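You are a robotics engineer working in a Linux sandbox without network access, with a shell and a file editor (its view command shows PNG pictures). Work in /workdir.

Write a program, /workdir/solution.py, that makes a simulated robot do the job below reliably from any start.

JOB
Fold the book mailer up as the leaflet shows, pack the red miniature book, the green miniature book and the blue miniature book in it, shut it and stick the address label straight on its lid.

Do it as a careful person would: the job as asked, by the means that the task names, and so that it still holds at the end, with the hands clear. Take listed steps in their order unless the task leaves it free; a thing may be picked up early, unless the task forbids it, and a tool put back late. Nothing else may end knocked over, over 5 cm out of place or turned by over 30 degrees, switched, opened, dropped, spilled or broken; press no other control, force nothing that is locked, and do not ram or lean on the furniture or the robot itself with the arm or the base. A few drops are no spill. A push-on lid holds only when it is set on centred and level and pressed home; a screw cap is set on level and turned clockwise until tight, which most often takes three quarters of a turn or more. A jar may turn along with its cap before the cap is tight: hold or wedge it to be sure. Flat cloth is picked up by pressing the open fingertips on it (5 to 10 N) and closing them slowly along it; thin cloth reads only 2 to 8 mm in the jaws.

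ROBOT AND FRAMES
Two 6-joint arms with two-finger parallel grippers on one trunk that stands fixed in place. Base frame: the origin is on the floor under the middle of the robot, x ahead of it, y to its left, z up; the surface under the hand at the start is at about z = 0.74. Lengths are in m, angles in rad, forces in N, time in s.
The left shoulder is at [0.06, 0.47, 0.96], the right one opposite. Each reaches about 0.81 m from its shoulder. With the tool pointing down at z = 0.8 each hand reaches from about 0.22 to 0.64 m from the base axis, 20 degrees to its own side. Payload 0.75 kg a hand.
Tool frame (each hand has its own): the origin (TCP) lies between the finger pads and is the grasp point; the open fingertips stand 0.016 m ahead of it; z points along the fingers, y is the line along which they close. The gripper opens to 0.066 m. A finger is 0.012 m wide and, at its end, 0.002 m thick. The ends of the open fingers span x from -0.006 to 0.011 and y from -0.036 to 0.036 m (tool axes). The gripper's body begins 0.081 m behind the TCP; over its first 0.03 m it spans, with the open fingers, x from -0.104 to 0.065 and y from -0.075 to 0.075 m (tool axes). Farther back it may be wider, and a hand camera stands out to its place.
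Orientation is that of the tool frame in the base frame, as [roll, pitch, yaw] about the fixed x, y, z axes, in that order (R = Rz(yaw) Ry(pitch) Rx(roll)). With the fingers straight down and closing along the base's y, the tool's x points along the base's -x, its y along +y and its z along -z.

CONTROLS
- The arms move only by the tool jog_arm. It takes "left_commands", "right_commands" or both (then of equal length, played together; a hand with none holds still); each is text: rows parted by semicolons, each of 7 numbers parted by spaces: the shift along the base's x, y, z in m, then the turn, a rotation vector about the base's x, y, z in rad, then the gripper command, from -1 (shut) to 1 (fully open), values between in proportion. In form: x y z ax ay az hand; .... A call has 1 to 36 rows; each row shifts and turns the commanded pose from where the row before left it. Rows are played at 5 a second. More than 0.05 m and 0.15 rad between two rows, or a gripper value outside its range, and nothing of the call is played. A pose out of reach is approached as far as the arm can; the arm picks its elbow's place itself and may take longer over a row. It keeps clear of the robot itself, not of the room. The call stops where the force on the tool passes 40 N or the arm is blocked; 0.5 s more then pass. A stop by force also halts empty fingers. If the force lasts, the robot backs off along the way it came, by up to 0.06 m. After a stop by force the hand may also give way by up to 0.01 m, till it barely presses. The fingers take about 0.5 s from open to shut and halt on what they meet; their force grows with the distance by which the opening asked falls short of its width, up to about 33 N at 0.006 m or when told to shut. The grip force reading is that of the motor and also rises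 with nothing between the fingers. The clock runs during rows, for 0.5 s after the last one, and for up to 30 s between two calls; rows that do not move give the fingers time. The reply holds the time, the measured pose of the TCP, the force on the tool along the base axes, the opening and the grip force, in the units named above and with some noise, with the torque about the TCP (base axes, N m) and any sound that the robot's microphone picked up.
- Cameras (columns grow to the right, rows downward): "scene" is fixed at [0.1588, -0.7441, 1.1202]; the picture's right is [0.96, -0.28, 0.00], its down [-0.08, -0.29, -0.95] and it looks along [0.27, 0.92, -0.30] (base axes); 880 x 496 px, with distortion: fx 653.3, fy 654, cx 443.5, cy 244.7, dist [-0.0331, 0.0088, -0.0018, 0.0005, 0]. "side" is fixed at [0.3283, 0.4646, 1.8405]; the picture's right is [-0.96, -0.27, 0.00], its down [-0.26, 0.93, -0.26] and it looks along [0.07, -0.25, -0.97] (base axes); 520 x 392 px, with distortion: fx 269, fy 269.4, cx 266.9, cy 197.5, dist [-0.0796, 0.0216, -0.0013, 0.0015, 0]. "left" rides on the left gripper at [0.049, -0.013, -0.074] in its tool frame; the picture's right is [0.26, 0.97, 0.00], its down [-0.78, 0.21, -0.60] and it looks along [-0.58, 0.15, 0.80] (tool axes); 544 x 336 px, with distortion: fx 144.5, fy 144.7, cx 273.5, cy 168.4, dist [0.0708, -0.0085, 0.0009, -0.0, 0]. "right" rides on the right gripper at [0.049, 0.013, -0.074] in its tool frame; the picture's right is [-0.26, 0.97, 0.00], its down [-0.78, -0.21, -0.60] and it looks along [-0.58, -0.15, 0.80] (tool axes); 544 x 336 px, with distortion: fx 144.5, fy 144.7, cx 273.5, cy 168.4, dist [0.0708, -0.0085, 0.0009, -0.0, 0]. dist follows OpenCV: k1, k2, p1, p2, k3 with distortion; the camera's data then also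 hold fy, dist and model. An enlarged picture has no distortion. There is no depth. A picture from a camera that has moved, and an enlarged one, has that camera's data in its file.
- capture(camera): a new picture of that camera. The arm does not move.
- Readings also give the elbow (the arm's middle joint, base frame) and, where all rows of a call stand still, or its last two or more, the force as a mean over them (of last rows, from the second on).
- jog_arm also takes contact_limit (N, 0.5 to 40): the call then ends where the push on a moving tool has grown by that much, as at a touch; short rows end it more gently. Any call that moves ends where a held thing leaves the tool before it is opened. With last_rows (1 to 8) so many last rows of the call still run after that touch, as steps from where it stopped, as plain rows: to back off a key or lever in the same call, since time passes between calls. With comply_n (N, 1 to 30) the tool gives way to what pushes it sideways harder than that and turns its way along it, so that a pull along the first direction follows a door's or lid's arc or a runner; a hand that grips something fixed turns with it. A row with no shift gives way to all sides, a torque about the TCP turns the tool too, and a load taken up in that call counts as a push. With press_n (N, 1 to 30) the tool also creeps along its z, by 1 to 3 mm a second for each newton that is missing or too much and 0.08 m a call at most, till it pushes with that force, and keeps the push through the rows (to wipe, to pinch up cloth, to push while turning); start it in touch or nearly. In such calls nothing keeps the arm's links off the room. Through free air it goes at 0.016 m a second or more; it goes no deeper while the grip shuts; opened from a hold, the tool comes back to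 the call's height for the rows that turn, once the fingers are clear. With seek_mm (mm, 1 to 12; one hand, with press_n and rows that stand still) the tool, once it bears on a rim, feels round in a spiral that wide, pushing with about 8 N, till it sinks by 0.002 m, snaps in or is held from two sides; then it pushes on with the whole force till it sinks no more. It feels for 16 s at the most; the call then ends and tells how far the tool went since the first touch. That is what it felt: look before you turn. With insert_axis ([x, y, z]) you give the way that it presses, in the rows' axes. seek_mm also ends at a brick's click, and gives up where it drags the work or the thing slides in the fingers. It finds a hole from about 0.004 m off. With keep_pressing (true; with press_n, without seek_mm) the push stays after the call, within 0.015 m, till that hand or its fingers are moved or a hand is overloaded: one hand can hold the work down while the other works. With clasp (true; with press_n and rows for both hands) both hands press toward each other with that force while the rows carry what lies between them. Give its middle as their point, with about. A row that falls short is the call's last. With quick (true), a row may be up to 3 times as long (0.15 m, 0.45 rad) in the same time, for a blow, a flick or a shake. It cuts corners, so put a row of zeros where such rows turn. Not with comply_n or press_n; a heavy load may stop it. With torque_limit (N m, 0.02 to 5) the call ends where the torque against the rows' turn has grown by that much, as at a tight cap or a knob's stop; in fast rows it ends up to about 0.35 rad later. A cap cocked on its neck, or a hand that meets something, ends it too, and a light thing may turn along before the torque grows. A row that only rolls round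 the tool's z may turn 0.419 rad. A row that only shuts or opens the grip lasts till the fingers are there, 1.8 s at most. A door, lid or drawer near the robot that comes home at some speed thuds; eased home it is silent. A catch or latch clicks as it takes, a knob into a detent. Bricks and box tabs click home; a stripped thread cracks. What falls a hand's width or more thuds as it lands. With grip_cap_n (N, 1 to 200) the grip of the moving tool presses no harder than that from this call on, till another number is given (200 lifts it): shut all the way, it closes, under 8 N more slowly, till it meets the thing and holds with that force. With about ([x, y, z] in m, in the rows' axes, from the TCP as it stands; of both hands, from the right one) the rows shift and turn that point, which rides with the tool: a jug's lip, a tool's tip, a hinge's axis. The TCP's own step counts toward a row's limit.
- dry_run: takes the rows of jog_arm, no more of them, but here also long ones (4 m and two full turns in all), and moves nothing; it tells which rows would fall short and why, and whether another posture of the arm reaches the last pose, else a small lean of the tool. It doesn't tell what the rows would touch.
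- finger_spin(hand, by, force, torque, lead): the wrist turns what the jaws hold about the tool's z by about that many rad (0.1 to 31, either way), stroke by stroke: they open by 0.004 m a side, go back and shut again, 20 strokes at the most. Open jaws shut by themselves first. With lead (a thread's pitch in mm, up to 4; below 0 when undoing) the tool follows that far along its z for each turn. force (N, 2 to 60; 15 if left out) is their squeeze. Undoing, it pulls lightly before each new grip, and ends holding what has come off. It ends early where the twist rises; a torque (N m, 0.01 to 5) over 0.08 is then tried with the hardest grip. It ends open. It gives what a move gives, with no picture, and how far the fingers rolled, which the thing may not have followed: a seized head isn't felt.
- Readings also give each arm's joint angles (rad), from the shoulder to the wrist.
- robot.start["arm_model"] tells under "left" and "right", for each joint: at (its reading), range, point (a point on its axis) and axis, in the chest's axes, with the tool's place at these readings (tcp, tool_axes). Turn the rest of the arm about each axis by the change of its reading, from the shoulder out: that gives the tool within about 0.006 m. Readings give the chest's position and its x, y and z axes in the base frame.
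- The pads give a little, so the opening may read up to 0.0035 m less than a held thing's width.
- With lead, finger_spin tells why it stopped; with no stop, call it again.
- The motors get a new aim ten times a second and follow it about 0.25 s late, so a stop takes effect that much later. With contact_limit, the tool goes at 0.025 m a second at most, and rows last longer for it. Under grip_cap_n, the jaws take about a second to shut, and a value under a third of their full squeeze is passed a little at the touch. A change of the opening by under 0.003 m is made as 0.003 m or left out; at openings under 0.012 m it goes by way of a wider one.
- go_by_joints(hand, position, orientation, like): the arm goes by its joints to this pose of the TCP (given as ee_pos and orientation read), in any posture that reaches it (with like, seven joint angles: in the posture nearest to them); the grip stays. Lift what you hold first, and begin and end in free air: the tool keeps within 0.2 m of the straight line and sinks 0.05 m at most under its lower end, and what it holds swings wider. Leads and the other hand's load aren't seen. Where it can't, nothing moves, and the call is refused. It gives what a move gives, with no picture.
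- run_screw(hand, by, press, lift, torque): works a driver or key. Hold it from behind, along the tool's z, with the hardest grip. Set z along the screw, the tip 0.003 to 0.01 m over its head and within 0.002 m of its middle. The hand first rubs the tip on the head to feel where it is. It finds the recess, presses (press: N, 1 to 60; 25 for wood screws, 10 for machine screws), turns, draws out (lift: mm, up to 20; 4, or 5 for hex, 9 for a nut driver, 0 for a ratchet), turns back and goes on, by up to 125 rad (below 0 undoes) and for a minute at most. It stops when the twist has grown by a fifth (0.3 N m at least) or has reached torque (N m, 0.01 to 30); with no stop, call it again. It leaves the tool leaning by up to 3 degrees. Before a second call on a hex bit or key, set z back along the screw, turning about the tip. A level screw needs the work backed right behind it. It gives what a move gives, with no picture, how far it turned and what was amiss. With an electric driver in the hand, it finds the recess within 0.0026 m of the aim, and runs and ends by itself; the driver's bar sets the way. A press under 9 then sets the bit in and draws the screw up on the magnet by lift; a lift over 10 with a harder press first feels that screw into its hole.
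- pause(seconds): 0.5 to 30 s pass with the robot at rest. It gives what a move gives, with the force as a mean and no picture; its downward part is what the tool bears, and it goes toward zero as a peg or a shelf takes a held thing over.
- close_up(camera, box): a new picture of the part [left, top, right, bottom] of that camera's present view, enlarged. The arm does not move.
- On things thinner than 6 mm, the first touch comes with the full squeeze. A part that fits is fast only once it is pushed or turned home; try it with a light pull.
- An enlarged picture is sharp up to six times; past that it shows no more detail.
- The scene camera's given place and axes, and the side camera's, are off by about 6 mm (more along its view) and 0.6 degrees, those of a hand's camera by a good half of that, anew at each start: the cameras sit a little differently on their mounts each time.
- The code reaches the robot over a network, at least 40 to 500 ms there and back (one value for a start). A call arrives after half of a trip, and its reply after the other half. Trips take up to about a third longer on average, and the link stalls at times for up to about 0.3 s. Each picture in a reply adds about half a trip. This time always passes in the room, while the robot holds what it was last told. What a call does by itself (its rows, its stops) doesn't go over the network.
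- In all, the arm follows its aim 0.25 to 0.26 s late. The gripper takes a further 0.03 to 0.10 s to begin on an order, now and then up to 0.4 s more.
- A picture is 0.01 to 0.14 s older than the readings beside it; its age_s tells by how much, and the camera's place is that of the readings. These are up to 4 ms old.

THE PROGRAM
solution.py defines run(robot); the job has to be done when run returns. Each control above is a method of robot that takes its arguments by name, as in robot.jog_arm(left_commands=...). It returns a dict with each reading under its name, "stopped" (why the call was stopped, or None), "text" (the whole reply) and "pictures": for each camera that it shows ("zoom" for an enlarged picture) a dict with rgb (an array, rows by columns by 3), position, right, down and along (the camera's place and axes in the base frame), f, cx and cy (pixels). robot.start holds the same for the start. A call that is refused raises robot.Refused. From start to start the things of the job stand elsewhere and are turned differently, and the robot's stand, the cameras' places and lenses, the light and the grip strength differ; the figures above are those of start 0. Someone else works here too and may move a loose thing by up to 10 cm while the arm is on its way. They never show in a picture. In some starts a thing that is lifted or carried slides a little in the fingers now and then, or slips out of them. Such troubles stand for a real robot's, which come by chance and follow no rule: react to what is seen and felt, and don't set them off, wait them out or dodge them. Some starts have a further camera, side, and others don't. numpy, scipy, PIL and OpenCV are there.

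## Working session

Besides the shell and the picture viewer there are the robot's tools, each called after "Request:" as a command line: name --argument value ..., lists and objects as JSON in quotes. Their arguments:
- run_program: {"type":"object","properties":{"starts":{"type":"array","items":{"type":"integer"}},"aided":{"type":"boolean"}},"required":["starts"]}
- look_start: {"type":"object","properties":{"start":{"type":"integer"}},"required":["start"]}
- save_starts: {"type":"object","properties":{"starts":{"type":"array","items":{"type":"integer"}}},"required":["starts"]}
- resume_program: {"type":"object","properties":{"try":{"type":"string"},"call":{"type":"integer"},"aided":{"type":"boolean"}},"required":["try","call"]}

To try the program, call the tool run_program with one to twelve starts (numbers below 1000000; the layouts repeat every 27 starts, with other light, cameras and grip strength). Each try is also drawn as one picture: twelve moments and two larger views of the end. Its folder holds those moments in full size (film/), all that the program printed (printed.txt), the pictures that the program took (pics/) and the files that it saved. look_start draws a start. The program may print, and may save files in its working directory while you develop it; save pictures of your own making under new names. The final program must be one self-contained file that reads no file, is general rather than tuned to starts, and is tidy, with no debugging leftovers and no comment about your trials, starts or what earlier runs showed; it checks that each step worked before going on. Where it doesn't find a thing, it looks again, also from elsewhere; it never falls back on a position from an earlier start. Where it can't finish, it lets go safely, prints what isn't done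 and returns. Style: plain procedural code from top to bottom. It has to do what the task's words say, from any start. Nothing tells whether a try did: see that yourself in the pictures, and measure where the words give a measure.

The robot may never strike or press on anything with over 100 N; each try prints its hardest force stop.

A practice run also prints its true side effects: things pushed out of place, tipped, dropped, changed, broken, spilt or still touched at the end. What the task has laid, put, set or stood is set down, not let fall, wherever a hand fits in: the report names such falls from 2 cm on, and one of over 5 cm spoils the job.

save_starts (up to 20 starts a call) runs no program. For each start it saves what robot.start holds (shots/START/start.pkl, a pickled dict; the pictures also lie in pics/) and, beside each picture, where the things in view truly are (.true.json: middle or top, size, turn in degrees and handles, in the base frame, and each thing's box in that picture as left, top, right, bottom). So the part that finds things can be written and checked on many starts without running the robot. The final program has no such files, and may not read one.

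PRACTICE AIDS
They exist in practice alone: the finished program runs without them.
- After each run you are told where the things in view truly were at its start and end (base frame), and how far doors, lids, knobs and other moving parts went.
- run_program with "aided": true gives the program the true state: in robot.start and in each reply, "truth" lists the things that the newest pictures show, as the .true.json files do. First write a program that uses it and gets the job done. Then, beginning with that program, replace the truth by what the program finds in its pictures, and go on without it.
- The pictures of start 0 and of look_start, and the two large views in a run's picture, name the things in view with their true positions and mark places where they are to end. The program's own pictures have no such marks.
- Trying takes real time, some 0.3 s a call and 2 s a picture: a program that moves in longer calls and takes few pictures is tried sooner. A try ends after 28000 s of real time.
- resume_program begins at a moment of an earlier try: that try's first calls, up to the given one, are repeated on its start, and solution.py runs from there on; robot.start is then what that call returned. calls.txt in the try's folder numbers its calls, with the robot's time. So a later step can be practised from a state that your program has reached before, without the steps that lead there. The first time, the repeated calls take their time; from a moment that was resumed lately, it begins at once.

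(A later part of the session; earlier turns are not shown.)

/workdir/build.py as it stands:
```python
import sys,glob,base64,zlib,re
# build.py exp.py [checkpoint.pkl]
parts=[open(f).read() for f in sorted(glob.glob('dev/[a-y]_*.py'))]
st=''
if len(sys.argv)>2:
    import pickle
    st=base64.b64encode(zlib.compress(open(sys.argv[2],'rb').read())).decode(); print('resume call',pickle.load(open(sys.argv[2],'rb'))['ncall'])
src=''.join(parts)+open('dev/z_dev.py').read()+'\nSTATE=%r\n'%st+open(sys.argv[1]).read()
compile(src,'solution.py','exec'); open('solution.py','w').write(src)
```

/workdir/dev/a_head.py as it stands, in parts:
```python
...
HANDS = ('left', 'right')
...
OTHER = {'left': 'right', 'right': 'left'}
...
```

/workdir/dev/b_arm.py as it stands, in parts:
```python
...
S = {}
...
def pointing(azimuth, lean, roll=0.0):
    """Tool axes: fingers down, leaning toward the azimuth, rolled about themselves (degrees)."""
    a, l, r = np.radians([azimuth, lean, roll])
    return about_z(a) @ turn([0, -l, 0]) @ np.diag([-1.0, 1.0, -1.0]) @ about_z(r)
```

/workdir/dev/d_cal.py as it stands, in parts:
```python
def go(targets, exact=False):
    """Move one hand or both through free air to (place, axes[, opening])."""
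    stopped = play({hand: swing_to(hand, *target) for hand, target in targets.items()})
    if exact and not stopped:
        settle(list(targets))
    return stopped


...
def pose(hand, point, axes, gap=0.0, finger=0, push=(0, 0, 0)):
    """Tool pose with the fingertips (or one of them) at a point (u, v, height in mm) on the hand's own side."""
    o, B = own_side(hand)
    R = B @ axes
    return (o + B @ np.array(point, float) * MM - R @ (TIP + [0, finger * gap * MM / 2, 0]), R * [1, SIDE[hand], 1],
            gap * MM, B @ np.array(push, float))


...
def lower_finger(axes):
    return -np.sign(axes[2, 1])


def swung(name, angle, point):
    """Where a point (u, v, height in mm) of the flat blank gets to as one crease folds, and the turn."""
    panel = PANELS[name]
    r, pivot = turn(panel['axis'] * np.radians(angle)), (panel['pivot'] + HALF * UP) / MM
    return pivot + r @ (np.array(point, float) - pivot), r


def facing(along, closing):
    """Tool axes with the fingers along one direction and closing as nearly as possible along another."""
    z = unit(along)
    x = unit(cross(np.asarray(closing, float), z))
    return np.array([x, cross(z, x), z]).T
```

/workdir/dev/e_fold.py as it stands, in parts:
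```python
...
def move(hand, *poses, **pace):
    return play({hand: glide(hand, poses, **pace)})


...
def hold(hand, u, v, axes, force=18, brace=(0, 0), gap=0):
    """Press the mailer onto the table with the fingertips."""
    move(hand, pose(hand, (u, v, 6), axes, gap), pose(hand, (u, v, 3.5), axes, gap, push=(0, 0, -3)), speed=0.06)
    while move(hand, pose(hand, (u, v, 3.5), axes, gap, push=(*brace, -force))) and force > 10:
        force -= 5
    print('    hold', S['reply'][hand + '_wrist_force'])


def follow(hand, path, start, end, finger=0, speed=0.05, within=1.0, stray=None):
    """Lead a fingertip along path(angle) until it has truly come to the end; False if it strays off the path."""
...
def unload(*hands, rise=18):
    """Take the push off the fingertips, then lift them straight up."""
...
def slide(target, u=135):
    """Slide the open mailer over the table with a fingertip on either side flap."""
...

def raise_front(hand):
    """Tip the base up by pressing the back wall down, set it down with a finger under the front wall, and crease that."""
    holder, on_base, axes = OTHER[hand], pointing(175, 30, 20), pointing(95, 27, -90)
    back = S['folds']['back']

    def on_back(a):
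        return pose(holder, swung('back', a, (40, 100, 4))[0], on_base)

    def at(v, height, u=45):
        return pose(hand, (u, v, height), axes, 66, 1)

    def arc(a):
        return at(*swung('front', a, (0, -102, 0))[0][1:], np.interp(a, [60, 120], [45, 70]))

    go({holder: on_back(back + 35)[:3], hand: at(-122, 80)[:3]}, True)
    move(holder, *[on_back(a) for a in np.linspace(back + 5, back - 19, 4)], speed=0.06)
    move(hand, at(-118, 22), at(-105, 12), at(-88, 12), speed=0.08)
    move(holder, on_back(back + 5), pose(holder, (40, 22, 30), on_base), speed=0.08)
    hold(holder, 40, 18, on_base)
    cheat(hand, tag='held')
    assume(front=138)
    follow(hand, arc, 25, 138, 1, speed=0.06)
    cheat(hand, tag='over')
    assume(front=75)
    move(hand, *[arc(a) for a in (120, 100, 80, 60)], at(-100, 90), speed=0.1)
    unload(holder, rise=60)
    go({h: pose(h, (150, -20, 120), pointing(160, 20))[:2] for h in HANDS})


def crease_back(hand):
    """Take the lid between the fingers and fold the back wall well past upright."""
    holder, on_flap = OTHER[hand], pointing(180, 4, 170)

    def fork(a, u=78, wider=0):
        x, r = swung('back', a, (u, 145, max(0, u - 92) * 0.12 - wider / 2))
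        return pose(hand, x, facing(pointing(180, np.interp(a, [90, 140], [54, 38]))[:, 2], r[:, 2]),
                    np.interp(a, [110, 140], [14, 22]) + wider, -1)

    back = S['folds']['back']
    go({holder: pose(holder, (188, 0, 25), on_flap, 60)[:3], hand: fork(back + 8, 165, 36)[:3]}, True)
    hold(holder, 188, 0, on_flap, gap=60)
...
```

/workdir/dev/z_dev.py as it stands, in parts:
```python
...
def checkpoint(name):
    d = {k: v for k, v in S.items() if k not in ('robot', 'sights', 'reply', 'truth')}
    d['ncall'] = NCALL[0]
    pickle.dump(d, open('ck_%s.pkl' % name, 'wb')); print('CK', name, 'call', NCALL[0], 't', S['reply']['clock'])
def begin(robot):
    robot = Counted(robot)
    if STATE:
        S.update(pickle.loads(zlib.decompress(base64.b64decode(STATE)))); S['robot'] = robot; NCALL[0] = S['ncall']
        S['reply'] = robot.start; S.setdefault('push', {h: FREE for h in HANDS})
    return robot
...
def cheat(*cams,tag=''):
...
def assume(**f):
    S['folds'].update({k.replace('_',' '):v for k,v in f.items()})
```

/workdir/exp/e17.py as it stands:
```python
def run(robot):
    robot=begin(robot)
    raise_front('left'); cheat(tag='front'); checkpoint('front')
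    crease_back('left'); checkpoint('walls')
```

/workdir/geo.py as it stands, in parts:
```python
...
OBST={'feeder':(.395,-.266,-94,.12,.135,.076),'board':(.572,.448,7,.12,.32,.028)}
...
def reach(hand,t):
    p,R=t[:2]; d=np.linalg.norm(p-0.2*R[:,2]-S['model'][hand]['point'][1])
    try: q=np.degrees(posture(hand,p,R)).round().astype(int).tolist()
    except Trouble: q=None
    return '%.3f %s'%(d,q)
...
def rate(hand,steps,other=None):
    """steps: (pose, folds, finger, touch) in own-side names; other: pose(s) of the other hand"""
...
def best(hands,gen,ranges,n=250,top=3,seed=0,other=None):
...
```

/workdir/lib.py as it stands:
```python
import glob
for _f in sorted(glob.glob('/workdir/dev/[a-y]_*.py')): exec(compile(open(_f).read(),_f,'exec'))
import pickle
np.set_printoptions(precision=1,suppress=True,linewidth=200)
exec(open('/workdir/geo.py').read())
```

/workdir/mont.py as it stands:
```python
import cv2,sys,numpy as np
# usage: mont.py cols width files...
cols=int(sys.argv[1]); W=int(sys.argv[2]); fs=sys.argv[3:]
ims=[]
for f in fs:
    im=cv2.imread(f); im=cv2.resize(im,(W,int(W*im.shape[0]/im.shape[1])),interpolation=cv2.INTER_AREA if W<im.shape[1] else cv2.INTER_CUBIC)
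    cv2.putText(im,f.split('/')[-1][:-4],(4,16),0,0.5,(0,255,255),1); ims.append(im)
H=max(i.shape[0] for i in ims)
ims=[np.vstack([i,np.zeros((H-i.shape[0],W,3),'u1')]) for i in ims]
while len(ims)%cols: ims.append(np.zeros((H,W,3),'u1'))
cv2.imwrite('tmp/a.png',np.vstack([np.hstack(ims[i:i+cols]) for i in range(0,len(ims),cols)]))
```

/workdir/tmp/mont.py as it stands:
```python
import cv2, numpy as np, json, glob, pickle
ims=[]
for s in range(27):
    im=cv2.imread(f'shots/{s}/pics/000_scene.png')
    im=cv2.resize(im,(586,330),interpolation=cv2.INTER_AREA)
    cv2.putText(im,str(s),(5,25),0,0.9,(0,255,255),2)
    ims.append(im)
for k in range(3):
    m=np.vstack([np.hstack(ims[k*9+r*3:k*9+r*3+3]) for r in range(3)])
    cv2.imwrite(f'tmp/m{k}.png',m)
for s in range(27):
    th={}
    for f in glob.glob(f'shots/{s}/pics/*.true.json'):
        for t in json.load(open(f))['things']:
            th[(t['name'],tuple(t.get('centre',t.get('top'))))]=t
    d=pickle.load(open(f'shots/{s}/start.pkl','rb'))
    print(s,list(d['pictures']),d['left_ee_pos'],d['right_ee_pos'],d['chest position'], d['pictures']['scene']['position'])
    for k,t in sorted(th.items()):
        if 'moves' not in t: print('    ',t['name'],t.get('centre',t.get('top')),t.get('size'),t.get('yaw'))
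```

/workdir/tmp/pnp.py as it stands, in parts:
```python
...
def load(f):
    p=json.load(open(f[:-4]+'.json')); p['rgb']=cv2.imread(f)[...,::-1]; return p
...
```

Request:
resume_program --try "031_start15" --call 57 --aided true

```text
start 15: the program crashed; ended at 127 s after 19 calls; force stops 0; side effects: none; picture: runs/033_start15/film.png
truly, at the start (base frame, m): book mailer middle [0.338, 0.037, 0.741], turned -91.0 degrees; miniature book middle [0.586, 0.341, 0.76], turned 4.0 degrees; book mailer inside top [0.342, 0.036, 0.743], turned -91.0 degrees; miniature book middle [0.572, 0.448, 0.76], turned 7.0 degrees; miniature book middle [0.559, 0.555, 0.76], turned 10.0 degrees; address label middle [0.358, -0.263, 0.815], turned -94.0 degrees; book mailer back wall middle [0.422, 0.036, 0.741], turned to -0.0 degrees (shut 90.0, open 0.0); book mailer right outer wall middle [0.337, -0.098, 0.741], turned to -0.0 degrees (shut 90.0, open 0.0); book mailer front wall middle [0.256, 0.037, 0.741], turned to 0.0 degrees (shut 90.0, open 0.0); book mailer right back ear middle [0.419, -0.087, 0.741], turned to 0.0 degrees (shut 90.0, open 0.0); book mailer right front ear middle [0.256, -0.085, 0.741], turned to -0.0 degrees (shut 90.0, open 0.0); book mailer right wall top middle [0.337, -0.133, 0.741], turned to -0.0 degrees (shut 90.0, open 0.0); book mailer lid middle [0.503, 0.035, 0.741], turned to -0.0 degrees (shut 90.0, open 0.0); book mailer right inner wall middle [0.336, -0.167, 0.741], turned to -0.0 degrees (shut 90.0, open 0.0); book mailer right lid wing middle [0.502, -0.08, 0.741], turned to 0.0 degrees (shut 90.0, open 0.0); book mailer left outer wall middle [0.34, 0.172, 0.741], turned to -0.0 degrees (shut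 90.0, open 0.0)
truly, at the end (base frame, m): book mailer middle [0.455, 0.052, 0.772], turned -108.0 degrees; miniature book middle [0.586, 0.341, 0.76], turned 4.0 degrees; book mailer inside top [0.459, 0.05, 0.771], turned -108.0 degrees; miniature book middle [0.572, 0.448, 0.76], turned 7.0 degrees; miniature book middle [0.559, 0.555, 0.76], turned 10.0 degrees; address label middle [0.358, -0.263, 0.815], turned -94.0 degrees; book mailer left front ear middle [0.459, 0.179, 0.831], turned to 0.1 degrees (shut 90.0, open 0.0); book mailer right front ear middle [0.382, -0.053, 0.831], turned to 0.0 degrees (shut 90.0, open 0.0); book mailer right wall top middle [0.401, -0.11, 0.772], turned to 0.2 degrees (shut 90.0, open 0.0); book mailer right inner wall middle [0.391, -0.142, 0.772], turned to 0.0 degrees (shut 90.0, open 0.0); book mailer right outer wall middle [0.412, -0.076, 0.772], turned to 0.3 degrees (shut 90.0, open 0.0); book mailer left outer wall middle [0.497, 0.18, 0.772], turned to 0.1 degrees (shut 90.0, open 0.0); book mailer front wall middle [0.42, 0.063, 0.832], turned to 66.0 degrees (shut 90.0, open 0.0); book mailer left wall top middle [0.508, 0.213, 0.772], turned to 0.2 degrees (shut 90.0, open 0.0); book mailer left inner wall middle [0.519, 0.245, 0.772], turned to -0.0 degrees (shut 90.0, open 0.0); book mailer right back ear middle [0.485, -0.087, 0.742], turned to 0.0 degrees (shut 90.0, open 0.0)
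truly, parts that move: book mailer back wall turns from 90 (shut) to 0 (open) degrees: -0 at the start, -0 to 84.9 on the way, 34.8 at the end; book mailer right outer wall turns from 90 (shut) to 0 (open) degrees: -0 at the start, -0 to 1.2 on the way, 0.3 at the end; book mailer front wall turns from 90 (shut) to 0 (open) degrees: 0 at the start, 0 to 123.3 on the way, 66 at the end; book mailer right back ear turns from 90 (shut) to 0 (open) degrees: 0 at the start, 0 to 0 on the way, 0 at the end; book mailer right front ear turns from 90 (shut) to 0 (open) degrees: -0 at the start, -0 to -0 on the way, 0 at the end; book mailer right wall top turns from 90 (shut) to 0 (open) degrees: -0 at the start, -0 to 0.2 on the way, 0.2 at the end; book mailer lid turns from 90 (shut) to 0 (open) degrees: -0 at the start, -0 to 8.1 on the way, 0.5 at the end; book mailer right inner wall turns from 90 (shut) to 0 (open) degrees: -0 at the start, -0 to -0 on the way, 0 at the end
    hold [2.6, 2.1, 23.5]
  held B=34 F=16 RW=10 | [419.4  32.9 -93.6] [-0.5 -0.3 15.1]
  over B=34 F=123 RW=10 | [425.6  30.9 -99.7] [  2.8  11.  -13.4]
  front B=37 tilt=36 F=66 RW=10 | [ 445.4   54.8 -108.3]
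CK front call 76 t 126.4
Traceback (most recent call last):
  File "solution.py", line 889, in run
    crease_back('left'); checkpoint('walls')
    ~~~~~~~~~~~^^^^^^^^
  File "solution.py", line 779, in crease_back
    go({holder: pose(holder, (188, 0, 25), on_flap, 60)[:3], hand: fork(back + 8, 165, 36)[:3]}, True)
    ~~^^^^^^^^^^^^^^^^^^^^^^^^^^^^^^^^^^^^^^^^^^^^^^^^^^^^^^^^^^^^^^^^^^^^^^^^^^^^^^^^^^^^^^^^^^^^^^^^
  File "solution.py", line 546, in go
    stopped = play({hand: swing_to(hand, *target) for hand, target in targets.items()})
                          ~~~~~~~~^^^^^^^^^^^^^^^
  File "solution.py", line 261, in swing_to
    q0, q1 = S['aim'][hand], posture(hand, p, R)
                             ~~~~~~~^^^^^^^^^^^^
  File "solution.py", line 256, in posture
    raise Trouble('the %s hand cannot reach %s' % (hand, np.round(p, 3)))
<run_path>.Trouble: the left hand cannot reach [0.6 0.2 0.8]
```

View /workdir/runs/033_start15/film.png

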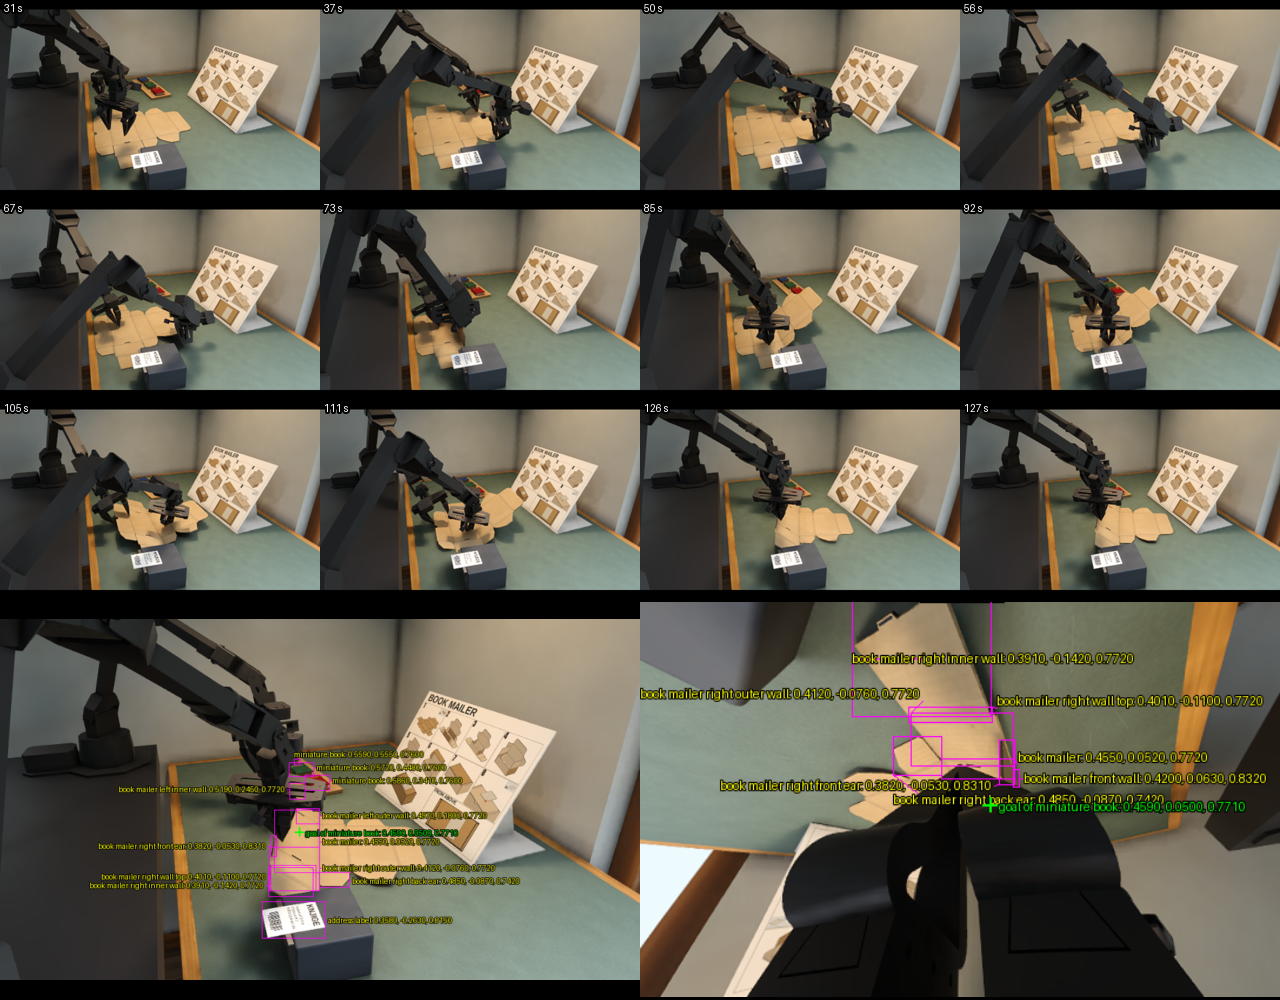

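```bash
cd /workdir && cat runs/031_start15/printed.txt | tail; ls runs/033_start15/pics runs/033_start15/film | head -40; tail -22 runs/033_start15/calls.txt | cut -c1-150
```

```text
    ~~~~~~^^^^^^^^^^^^^^^^^^^^^^^^^^^^^^^^^^^^^^
  File "solution.py", line 648, in follow
    if move(hand, *[path(a) for a in steps], speed=speed):
       ~~~~^^^^^^^^^^^^^^^^^^^^^^^^^^^^^^^^^^^^^^^^^^^^^^
  File "solution.py", line 626, in move
    return play({hand: glide(hand, poses, **pace)})
                       ~~~~~^^^^^^^^^^^^^^^^^^^^^
  File "solution.py", line 237, in glide
    raise Trouble('the %s hand cannot reach %s' % (hand, np.round(p, 3)))
<run_path>.Trouble: the right hand cannot reach [ 0.3 -0.1  0.7]
runs/033_start15/film:
00_31s.png
01_37s.png
02_50s.png
03_56s.png
04_67s.png
05_73s.png
06_85s.png
07_92s.png
08_105s.png
09_111s.png
10_126s.png
11_127s.png

runs/033_start15/pics:
074_zoom.json
074_zoom.png
086_zoom.json
086_zoom.png
087_left.json
087_left.png
092_zoom.json
092_zoom.png
093_left.json
093_left.png
098_zoom.json
098_zoom.png
55 92.3 s jog_arm
56 94.0 s jog_arm
57 94.4 s close_up
58 97.0 s jog_arm
59 98.3 s jog_arm
60 99.6 s jog_arm
61 100.8 s jog_arm
62 102.9 s jog_arm
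63 105.4 s jog_arm
64 107.4 s jog_arm
65 109.1 s jog_arm
66 110.6 s jog_arm
67 110.9 s close_up
68 111.5 s capture
69 116.6 s jog_arm
70 118.0 s jog_arm
71 118.3 s close_up
72 118.8 s capture
73 121.5 s jog_arm
74 123.8 s jog_arm
75 126.4 s jog_arm
76 126.8 s close_up
```

```bash
cd /workdir && python3 mont.py 2 640 runs/033_start15/pics/086_zoom.png runs/033_start15/pics/087_left.png runs/033_start15/pics/092_zoom.png runs/033_start15/pics/093_left.png && cp tmp/a.png tmp/b.png && python3 mock.py -q 5 6 >/dev/null
```

```text
(no output)
```

View /workdir/tmp/b.png

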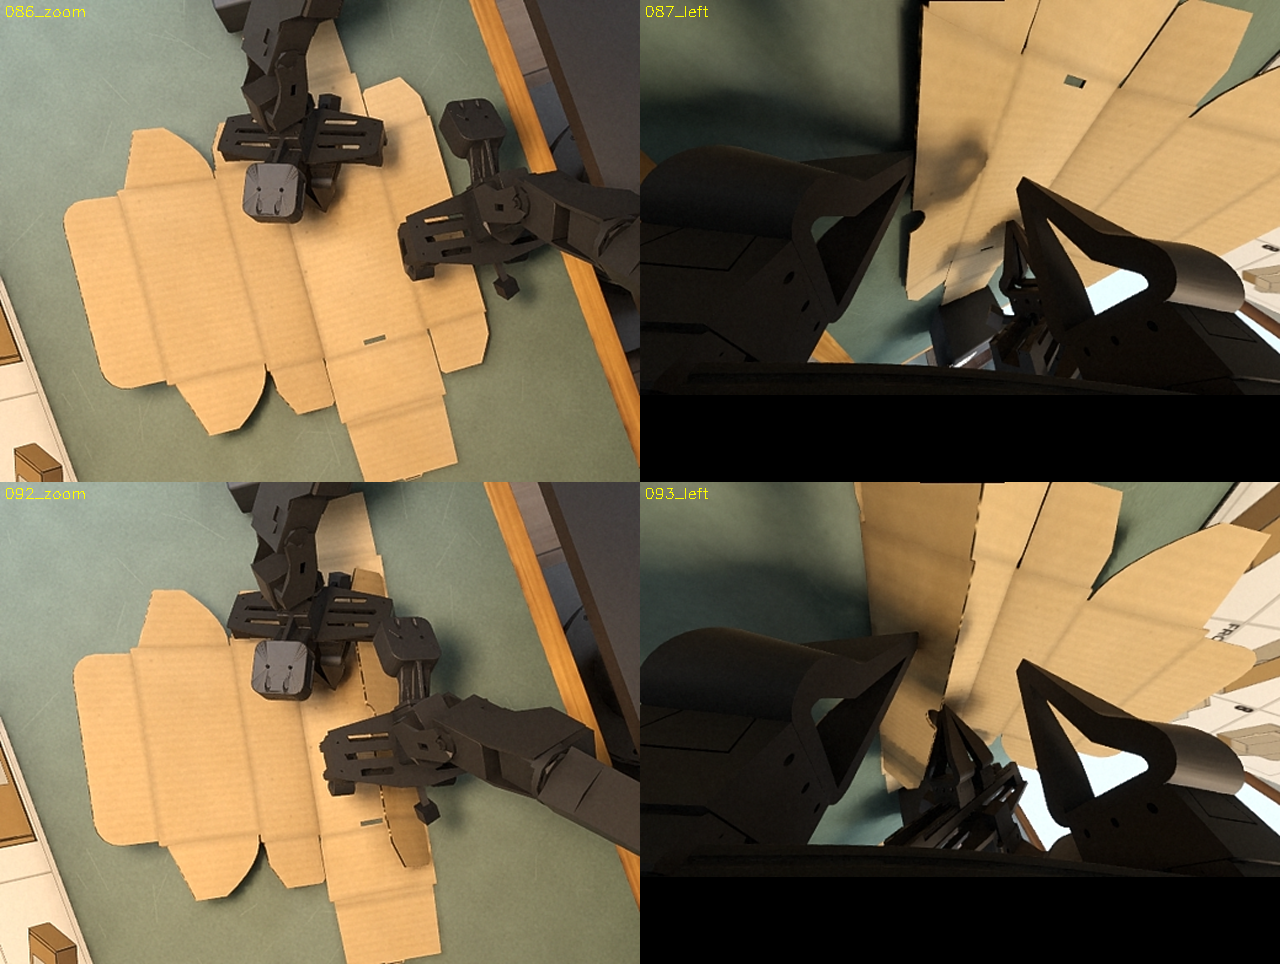

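View /workdir/tmp/a.png

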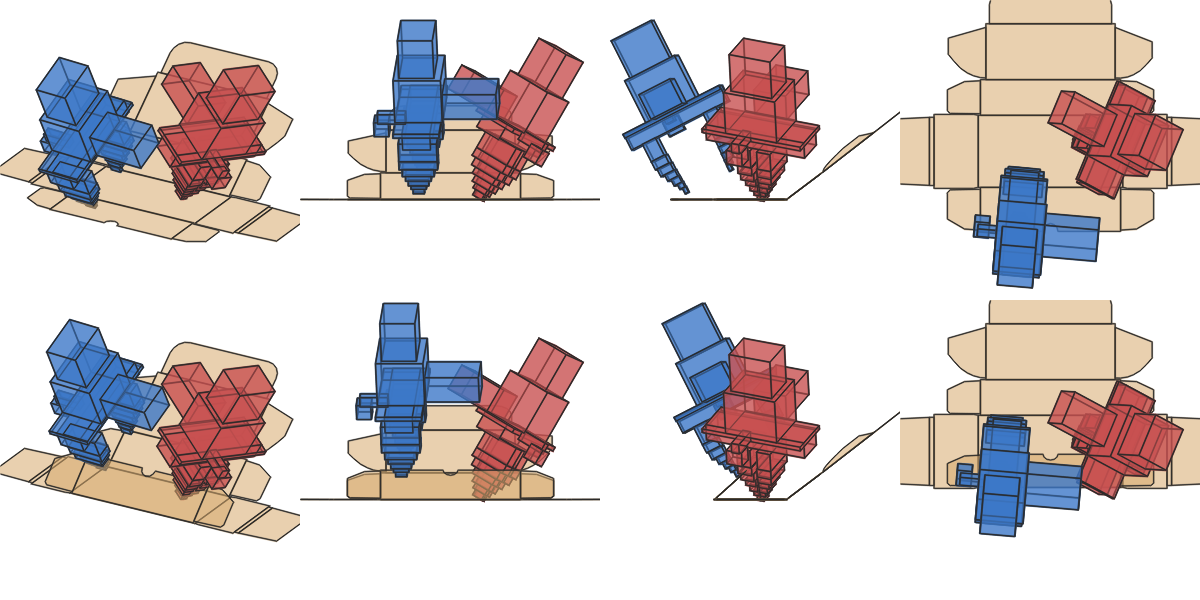

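```bash
cd /workdir && cat > tmp/s4.py <<'EOF'
exec(open('lib.py').read())
S.update(pickle.load(open('runs/008_start15/ck_cal.pkl','rb')))
S['box']=np.array([.41,.035,np.radians(-90)])
OBST.pop('feeder')
def gen(h,u,az,lean,roll):
    A=pointing(az,lean,roll); f=lower_finger(A)
    out=[(pose(h,(u,-95,3),A,66,f),dict(back=37,front=30),f,['front'])]
    for a in (90,148):
        x=swung('front',a,(u,-102,0))[0]; out.append((pose(h,x,A,66,f),dict(back=37,front=a),f,['front']))
    return out
for h in HANDS:
  for x in [(30,90,45,-90),(30,100,45,-90),(30,110,45,-90),(30,120,42,-90),(30,120,42,90),(30,130,40,90),(30,100,38,-90)]:
    r,q=rate(h,gen(h,*x)); print(h,x,'%.0f'%(r[0]*1000),r[1],reach(h,gen(h,*x)[0][0]))
W=(35,100,44,-90)
def genh(h,u,v,az,lean,roll):
    return [(pose(h,(u,v,3),pointing(az,lean,roll)),dict(back=37,front=a),0,[]) for a in (100,148)]
best(HANDS,genh,[(20,90),(20,42),(140,215),(10,45),(-90,90)],n=160,other=lambda h:[s[0] for s in gen(h,*W)[1:]],top=4)
EOF
time python3 tmp/s4.py
```

```text
left (30, 90, 45, -90) 18 stand plate @0 0.429 [73, 39, 102, -65, 45, 39]
left (30, 100, 45, -90) 13 stand plate @0 0.408 [72, 37, 108, -75, 38, 40]
left (30, 110, 45, -90) 10 stand mount @0 0.389 [70, 35, 113, -87, 31, 44]
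left (30, 120, 42, -90) 2 wrist @2 0.380 [67, 33, 115, -95, 22, 41]
left (30, 120, 42, 90) -0 wrist @2 0.376 [66, 32, 116, -97, 21, -138]
left (30, 130, 40, 90) -1000 reach 1 0.371 [63, 31, 117, -109, 13, -137]
left (30, 100, 38, -90) 20 stand plate @0 0.418 [69, 36, 105, -62, 34, 26]
right (30, 90, 45, -90) 18 stand plate @0 0.496 [75, 49, 81, -58, 54, 21]
right (30, 100, 45, -90) 13 stand plate @0 0.475 [74, 46, 88, -65, 46, 20]
right (30, 110, 45, -90) 10 stand mount @0 0.455 [73, 43, 94, -73, 37, 20]
right (30, 120, 42, -90) 8 stand mount @0 0.445 [70, 41, 97, -74, 27, 12]
right (30, 120, 42, 90) -6 twist @1 0.440 [69, 40, 98, -76, 27, -166]
right (30, 130, 40, 90) -1000 reach 0 0.435 None
right (30, 100, 38, -90) 20 stand plate @0 0.484 [72, 45, 85, -53, 44, 8]
9 l f-14/front @1 [83, 31, 187, 17, 90]
9 r f-11/back @0 [82, 32, 184, 16, 90]
9 l f-14/front @1 [82, 31, 186, 16, 90]
9 l f-14/front @1 [82, 31, 186, 15, 90]
real	0m10.952s
user	0m10.546s
sys	0m0.504s
```

```bash
cd /workdir && python3 - <<'EOF'
s=open('tmp/s4.py').read()
s=s[:s.index('for h in HANDS:')]+'''
W=(30,98,42,-90)
def genh(h,u,v,az,lean,roll):
    return [(pose(h,(u,v,3),pointing(az,lean,roll)),dict(back=37,front=a),0,[]) for a in (100,146)]
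for u in (30,45,60):
    x=best(HANDS,lambda h,*x:genh(h,u,*x),[(25,42),(140,215),(10,45),(-100,100)],n=150,other=lambda h:[s[0] for s in gen(h,*W)[1:]],top=2)
'''
open('tmp/s5.py','w').write(s)
EOF
time python3 tmp/s5.py
```

```text
5 l f12/back @0 [32, 192, 42, -16]
4 r f-14/back @0 [33, 189, 43, -10]
7 r f-12/back @0 [31, 191, 38, -8]
6 r f-12/back @0 [31, 195, 37, -6]
8 r f-15/front @1 [30, 187, 28, 90]
8 l f11/back @0 [31, 185, 25, 84]
real	0m29.859s
user	0m28.439s
sys	0m1.298s
```

```bash
cd /workdir && python3 - <<'EOF'
s=open('dev/e_fold.py').read()
s=s[:s.index('def raise_front')]+'''def raise_front(hand):
    """Tip the base up by pressing the back wall down, set it down with a finger under the front wall, and crease that."""
    holder, on_base, axes = OTHER[hand], pointing(188, 28, 85), pointing(98, 42, -90)
    back = S['folds']['back']

    def on_back(a):
        return pose(holder, swung('back', a, (55, 100, 4))[0], on_base)

    def at(v, height, u=30):
        return pose(hand, (u, v, height), axes, 66, 1)

    def arc(a):
        return at(*swung('front', a, (0, -102, 0))[0][1:])

    go({holder: on_back(back + 35)[:3], hand: at(-122, 80)[:3]}, True)
    move(holder, *[on_back(a) for a in np.linspace(back + 5, back - 19, 4)], speed=0.06)
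    move(hand, at(-112, 20), at(-100, 6), at(-92, 4), speed=0.08)
    cheat(tag='tilt')
    move(holder, on_back(back + 5), pose(holder, (55, 34, 30), on_base), speed=0.08)
    cheat(tag='down')
    hold(holder, 55, 34, on_base)
    cheat(hand, tag='held')
    assume(front=145)
    follow(hand, arc, 30, 145, 1, speed=0.06)
    cheat(hand, tag='over')
    assume(front=78)
    move(hand, *[arc(a) for a in (120, 100, 80, 60)], at(-115, 80), speed=0.1)


def crease_back(hand):
    """Take the lid between the fingers and fold the back wall well past upright."""
    holder, on_flap = OTHER[hand], pointing(180, 8, 170)

    def fork(a, u=78, wider=0):
        x, r = swung('back', a, (u, 145, max(0, u - 92) * 0.12 - wider / 2))
        return pose(hand, x, facing(pointing(180, np.interp(a, [90, 140], [54, 38]))[:, 2], r[:, 2]),
                    np.interp(a, [110, 140], [14, 22]) + wider, -1)

    back = S['folds']['back']
    go({holder: pose(holder, (150, -70, 110), pointing(140, 20, 0), 60)[:3]})
    go({holder: pose(holder, (195, 0, 90), on_flap, 60)[:3]})
    hold(holder, 195, 0, on_flap, gap=60)
    unload(hand, rise=90)
    go({hand: pose(hand, (170, 40, 110), pointing(180, 40, 90), 50)[:3]})
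    go({hand: fork(back + 8, 165, 36)[:3]}, True)
    cheat(hand, tag='held')
    back = S['folds']['back']
    move(hand, fork(back, 155, 36), fork(back, 78, 36), fork(back), speed=0.08)
    assume(back=140)
    follow(hand, fork, back, 152, -1, speed=0.08)
    cheat(hand, tag='over')
    assume(back=72)
    move(hand, *[fork(a) for a in np.linspace(135, 78, 8)], fork(76, 78, 26), fork(76, 165, 26), speed=0.1)
    cheat(tag='back')
'''
open('dev/e_fold.py','w').write(s)
open('exp/e17.py','w').write('''def run(robot):
    robot=begin(robot)
    raise_front('left'); cheat(tag='front'); checkpoint('front')
    crease_back('right'); checkpoint('walls')
''')
EOF
python3 build.py exp/e17.py runs/031_start15/ck_slid.pkl && python3 mock.py -q -v 1 6
```

```text
resume call 57
0 raise_front:754 11  r[39, 53, 60, 29, 57, 11] l[75, 25, 108, -57, 44, 23]
1 raise_front:755 6 card right -4 right wing r[37, 62, 46, 28, 61, 11]
2 raise_front:756 7 stand left 8 plate; card right -4 right wing l[71, 37, 106, -68, 37, 34]
3 raise_front:758 6  r[41, 50, 70, 31, 50, 8]
4 hold:637 3  r[41, 53, 69, 32, 47, 6]
5 hold:638 3  r[41, 53, 69, 32, 47, 6]
6 follow:650 22  l[61, 37, 97, -62, 34, 18]
7 raise_front:766 8  l[74, 25, 107, -57, 43, 22]
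8 crease_back:779 11  l[45, 7, 124, 6, 27, -4]
9 crease_back:780 21  l[30, 20, 106, 11, 48, 109]
10 hold:637 8  l[30, 31, 109, 13, 35, 105]
11 hold:638 3  l[30, 31, 109, 13, 35, 105]
12 unload:683 9  r[41, 44, 68, 28, 56, 13]
13 crease_back:783 6  r[26, 28, 98, 52, 47, -10]
14 crease_back:784 10  r[21, 45, 85, 70, 54, -78]
15 crease_back:787 8  r[28, 54, 67, 67, 51, -58]
16 follow:650 23  r[43, 34, 104, 63, 31, -151]
17 crease_back:792 23  r[22, 35, 98, 74, 52, -111]
time 52.00000000000003
```

View /workdir/tmp/a.png

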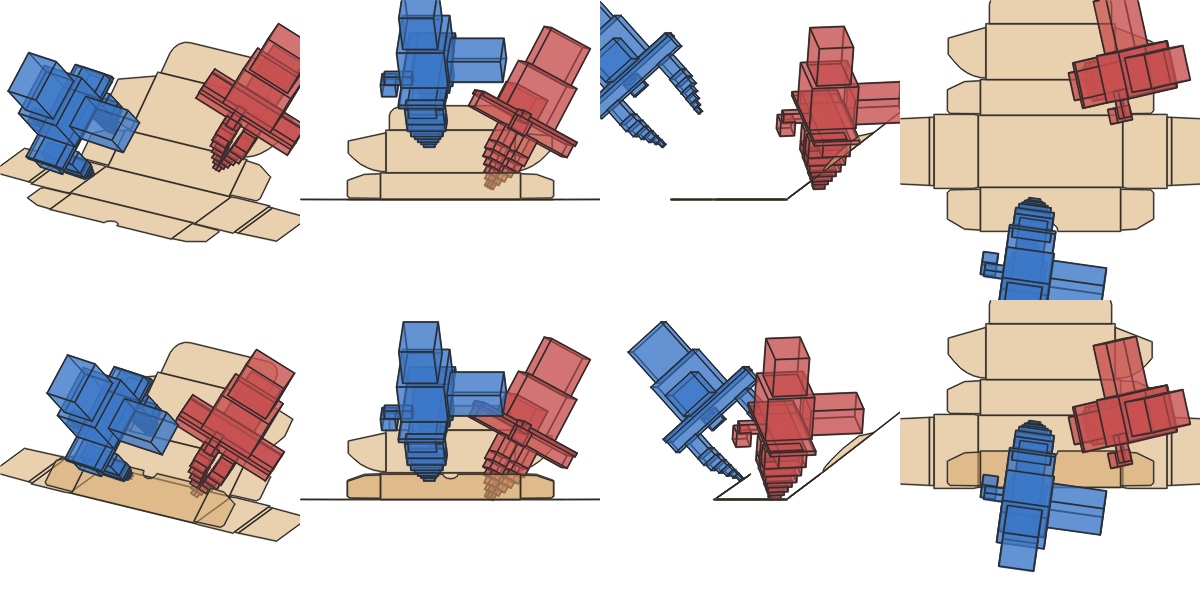

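```bash
cd /workdir && sed -i 's/pointing(98, 42, -90)/pointing(94, 39, -90)/; s/(55, 100, 4)/(65, 92, 4)/; s/at(-122, 80)/at(-116, 80)/; s/at(-112, 20), at(-100, 6), at(-92, 4)/at(-112, 35), at(-100, 10), at(-92, 4)/' dev/e_fold.py && cat > exp/e17.py <<'EOF'
def run(robot):
    robot=begin(robot)
    slide(np.array([.424,.04,-np.pi/2])); cheat(tag='slid'); checkpoint('slid')
    raise_front('left'); cheat(tag='front'); checkpoint('front')
    crease_back('right'); checkpoint('walls')
EOF
python3 build.py exp/e17.py runs/031_start15/ck_back.pkl && python3 mock.py -q
```

```text
resume call 49
5 raise_front:755 5 card right 0 tuck
6 raise_front:756 6 card right 0 tuck
time 60.80000000000004
```

Request:
resume_program --try "031_start15" --call 49 --aided true

```text
start 15: the program ran to its end; ended at 167 s after 46 calls; force stops 0; side effects: parcel left inner is still touched; picture: runs/034_start15/film.png
truly, at the start (base frame, m): book mailer middle [0.338, 0.037, 0.741], turned -91.0 degrees; miniature book middle [0.586, 0.341, 0.76], turned 4.0 degrees; book mailer inside top [0.342, 0.036, 0.743], turned -91.0 degrees; miniature book middle [0.572, 0.448, 0.76], turned 7.0 degrees; miniature book middle [0.559, 0.555, 0.76], turned 10.0 degrees; address label middle [0.358, -0.263, 0.815], turned -94.0 degrees; book mailer back wall middle [0.422, 0.036, 0.741], turned to -0.0 degrees (shut 90.0, open 0.0); book mailer right outer wall middle [0.337, -0.098, 0.741], turned to -0.0 degrees (shut 90.0, open 0.0); book mailer front wall middle [0.256, 0.037, 0.741], turned to 0.0 degrees (shut 90.0, open 0.0); book mailer right back ear middle [0.419, -0.087, 0.741], turned to 0.0 degrees (shut 90.0, open 0.0); book mailer right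 front ear middle [0.256, -0.085, 0.741], turned to -0.0 degrees (shut 90.0, open 0.0); book mailer right wall top middle [0.337, -0.133, 0.741], turned to -0.0 degrees (shut 90.0, open 0.0); book mailer lid middle [0.503, 0.035, 0.741], turned to -0.0 degrees (shut 90.0, open 0.0); book mailer right inner wall middle [0.336, -0.167, 0.741], turned to -0.0 degrees (shut 90.0, open 0.0); book mailer right lid wing middle [0.502, -0.08, 0.741], turned to 0.0 degrees (shut 90.0, open 0.0); book mailer left outer wall middle [0.34, 0.172, 0.741], turned to -0.0 degrees (shut 90.0, open 0.0)
truly, at the end (base frame, m): book mailer middle [0.439, 0.039, 0.742], turned -102.0 degrees; miniature book middle [0.586, 0.341, 0.76], turned 4.0 degrees; book mailer inside top [0.443, 0.038, 0.743], turned -102.0 degrees; miniature book middle [0.572, 0.448, 0.76], turned 7.0 degrees; miniature book middle [0.559, 0.555, 0.76], turned 10.0 degrees; address label middle [0.358, -0.263, 0.815], turned -94.0 degrees; book mailer left inner wall middle [0.483, 0.238, 0.741], turned to 0.4 degrees (shut 90.0, open 0.0); book mailer left wall top middle [0.476, 0.205, 0.741], turned to -0.4 degrees (shut 90.0, open 0.0); book mailer right lid wing middle [0.485, -0.088, 0.853], turned to -15.3 degrees (shut 90.0, open 0.0); book mailer left outer wall middle [0.468, 0.171, 0.742], turned to 0.0 degrees (shut 90.0, open 0.0); book mailer right back ear middle [0.471, -0.093, 0.771], turned to -7.7 degrees (shut 90.0, open 0.0); book mailer left back ear middle [0.524, 0.146, 0.771], turned to -7.7 degrees (shut 90.0, open 0.0); book mailer left front ear middle [0.387, 0.176, 0.749], turned to 1.3 degrees (shut 90.0, open 0.0); book mailer right wall top middle [0.402, -0.127, 0.742],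 turned to -0.0 degrees (shut 90.0, open 0.0); book mailer right inner wall middle [0.395, -0.16, 0.742], turned to -0.1 degrees (shut 90.0, open 0.0); book mailer right outer wall middle [0.41, -0.093, 0.742], turned to 0.1 degrees (shut 90.0, open 0.0)
truly, parts that move: book mailer back wall turns from 90 (shut) to 0 (open) degrees: -0 at the start, -0 to 84.9 on the way, 35.1 at the end; book mailer right outer wall turns from 90 (shut) to 0 (open) degrees: -0 at the start, -0 to 4 on the way, 0.1 at the end; book mailer front wall turns from 90 (shut) to 0 (open) degrees: 0 at the start, 0 to 33.3 on the way, 13.3 at the end; book mailer right back ear turns from 90 (shut) to 0 (open) degrees: 0 at the start, -19.5 to 0 on the way, -7.7 at the end; book mailer right front ear turns from 90 (shut) to 0 (open) degrees: -0 at the start, -0.1 to -0 on the way, -0.1 at the end; book mailer right wall top turns from 90 (shut) to 0 (open) degrees: -0 at the start, -0 to 0.1 on the way, -0 at the end; book mailer lid turns from 90 (shut) to 0 (open) degrees: -0 at the start, -0.4 to 18.9 on the way, 17.9 at the end; book mailer right inner wall turns from 90 (shut) to 0 (open) degrees: -0 at the start, -0.1 to -0 on the way, -0.1 at the end
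  slid B=34 RW=10 | [419.7  37.  -91. ]
CK slid call 57 t 94.3
  tilt B=34 tilt=24 RW=10 | [421.  37. -91.]
  down B=34 tilt=25 RW=10 | [421.1  37.1 -91.1]
    hold [8.2, 5.4, 22.0]
  held B=34 tilt=3 F=10 RW=10 | [424.2  39.5 -92. ] [-1.  -1.2  0.6]
  over B=32 tilt=12 F=33 LO=2 RO=3 RW=10 | [ 442.2   40.9 -100.3] [ 0.6  8.9 -1.4]
  front B=32 F=13 LO=2 RW=10 | [ 443.2   38.7 -101.4]
CK front call 76 t 123.1
    hold [-3.7, 1.2, 24.9]
  held B=31 F=13 L=2 RW=10 | [ 442.8   38.6 -101.5] [-0.2  0.2 -0. ]
  over B=146 F=12 LBE=-20 L=18 RBE=-20 RW=-42 | [ 439.8   38.9 -102.2] [ -3.2  -0.9 -11.4]
  back B=80 F=13 LBE=-8 L=6 RBE=-8 RW=-15 | [ 439.1   39.1 -102.5]
CK walls call 95 t 165.9
```

```bash
cd /workdir && ls runs/034_start15/pics/*.png && python3 mont.py 3 520 $(ls runs/034_start15/pics/*.png | sed -n '3,7p;13p')
```

```text
runs/034_start15/pics/064_zoom.png
runs/034_start15/pics/074_zoom.png
runs/034_start15/pics/083_zoom.png
runs/034_start15/pics/085_zoom.png
runs/034_start15/pics/089_zoom.png
runs/034_start15/pics/090_left.png
runs/034_start15/pics/094_zoom.png
runs/034_start15/pics/095_left.png
runs/034_start15/pics/097_zoom.png
runs/034_start15/pics/111_zoom.png
runs/034_start15/pics/112_right.png
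runs/034_start15/pics/117_zoom.png
runs/034_start15/pics/119_right.png
runs/034_start15/pics/121_zoom.png
```

View /workdir/tmp/a.png

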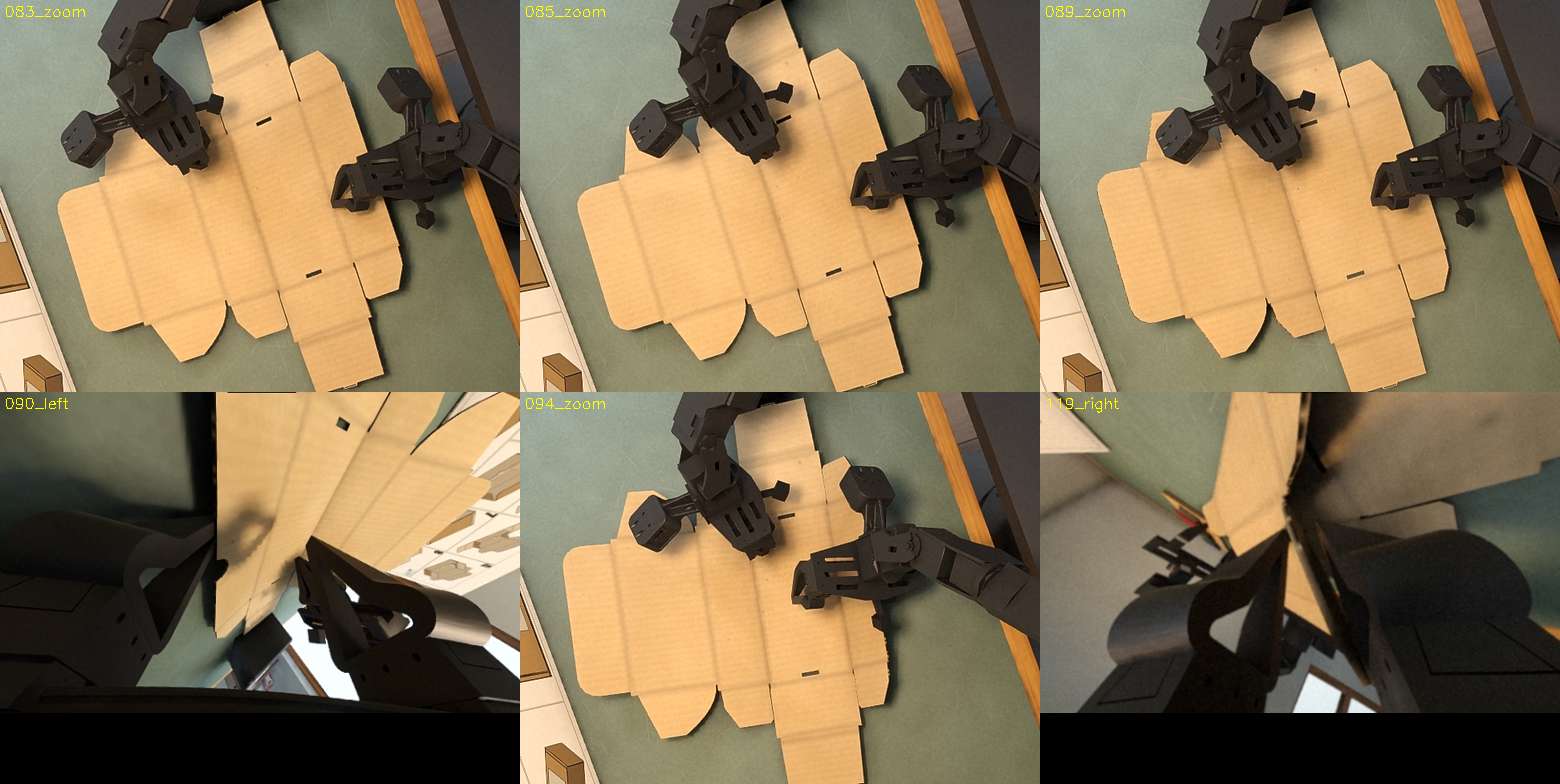

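```bash
cd /workdir && python3 - <<'EOF'
s=open('tmp/s5.py').read()
s=s[:s.index('W=(30,98')].replace('.41,.035','.425,.045')+'''
W=(30,94,39,-90)
def genh(h,u,v,az,lean,roll):
    return [(pose(h,(u,v,3),pointing(az,lean,roll)),dict(back=34,front=a),0,[]) for a in (100,146)]
for u,v in ((40,16),(55,16),(70,16),(55,8)):
    x=best(HANDS,lambda h,*x:genh(h,u,v,*x),[(180,235),(15,48),(-100,100)],n=120,other=lambda h:[s[0] for s in gen(h,*W)[1:]],top=2)
    print(reach('right',genh('right',u,v,*x)[0][0]))
'''
open('tmp/s6.py','w').write(s)
EOF
time python3 tmp/s6.py
```

```text
1 l f-13/front @1 [203, 32, 100]
1 r r rail-f15 @0 [204, 32, 100]
0.568 [40, 62, 51, 35, 62, 10]
3 l f-13/front @1 [212, 37, 16]
2 l f-13/front @1 [210, 38, 15]
0.573 [38, 65, 48, 40, 69, -86]
3 r f14/front @1 [212, 36, 21]
3 l plate/left wing @0 [220, 38, 11]
0.564 [37, 62, 53, 39, 68, -82]
-2 l f-13/front @1 [220, 34, 62]
-3 l f-14/front @1 [222, 29, 47]
0.586 [39, 68, 40, 35, 77, -41]
real	0m36.372s
user	0m34.048s
sys	0m1.543s
```

```bash
cd /workdir && python3 - <<'EOF'
s=open('dev/e_fold.py').read()
a=s.index("    cheat(tag='tilt')"); b=s.index("    assume(front=78)")
s=s[:a]+'''    move(holder, on_back(back + 5), pose(holder, (55, 12, 50), on_base), pose(holder, (55, 0, 30), on_base), speed=0.08)
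    hold(holder, 55, 0, on_base)
    cheat(hand, tag='held')
    follow(hand, arc, 30, 100, 1, speed=0.06, within=5)
    cheat(tag='up')
    move(hand, arc(80), arc(60), arc(48), speed=0.08)
    unload(holder, rise=10)
    hold(holder, 55, 33, on_base)
    cheat(hand, tag='held')
    assume(front=145)
    follow(hand, arc, 50, 148, 1, speed=0.06)
    cheat(hand, tag='over')
'''+s[b:]
open('dev/e_fold.py','w').write(s)
open('exp/e17.py','w').write('''def run(robot):
    robot=begin(robot)
    raise_front('left'); cheat(tag='front'); checkpoint('front')
    crease_back('right'); checkpoint('walls')
''')
EOF
python3 build.py exp/e17.py runs/034_start15/ck_slid.pkl && python3 mock.py -q
```

```text
resume call 57
1 raise_front:755 5 card right 3 right wing
2 raise_front:756 6 card right 3 right wing
time 61.400000000000006
```

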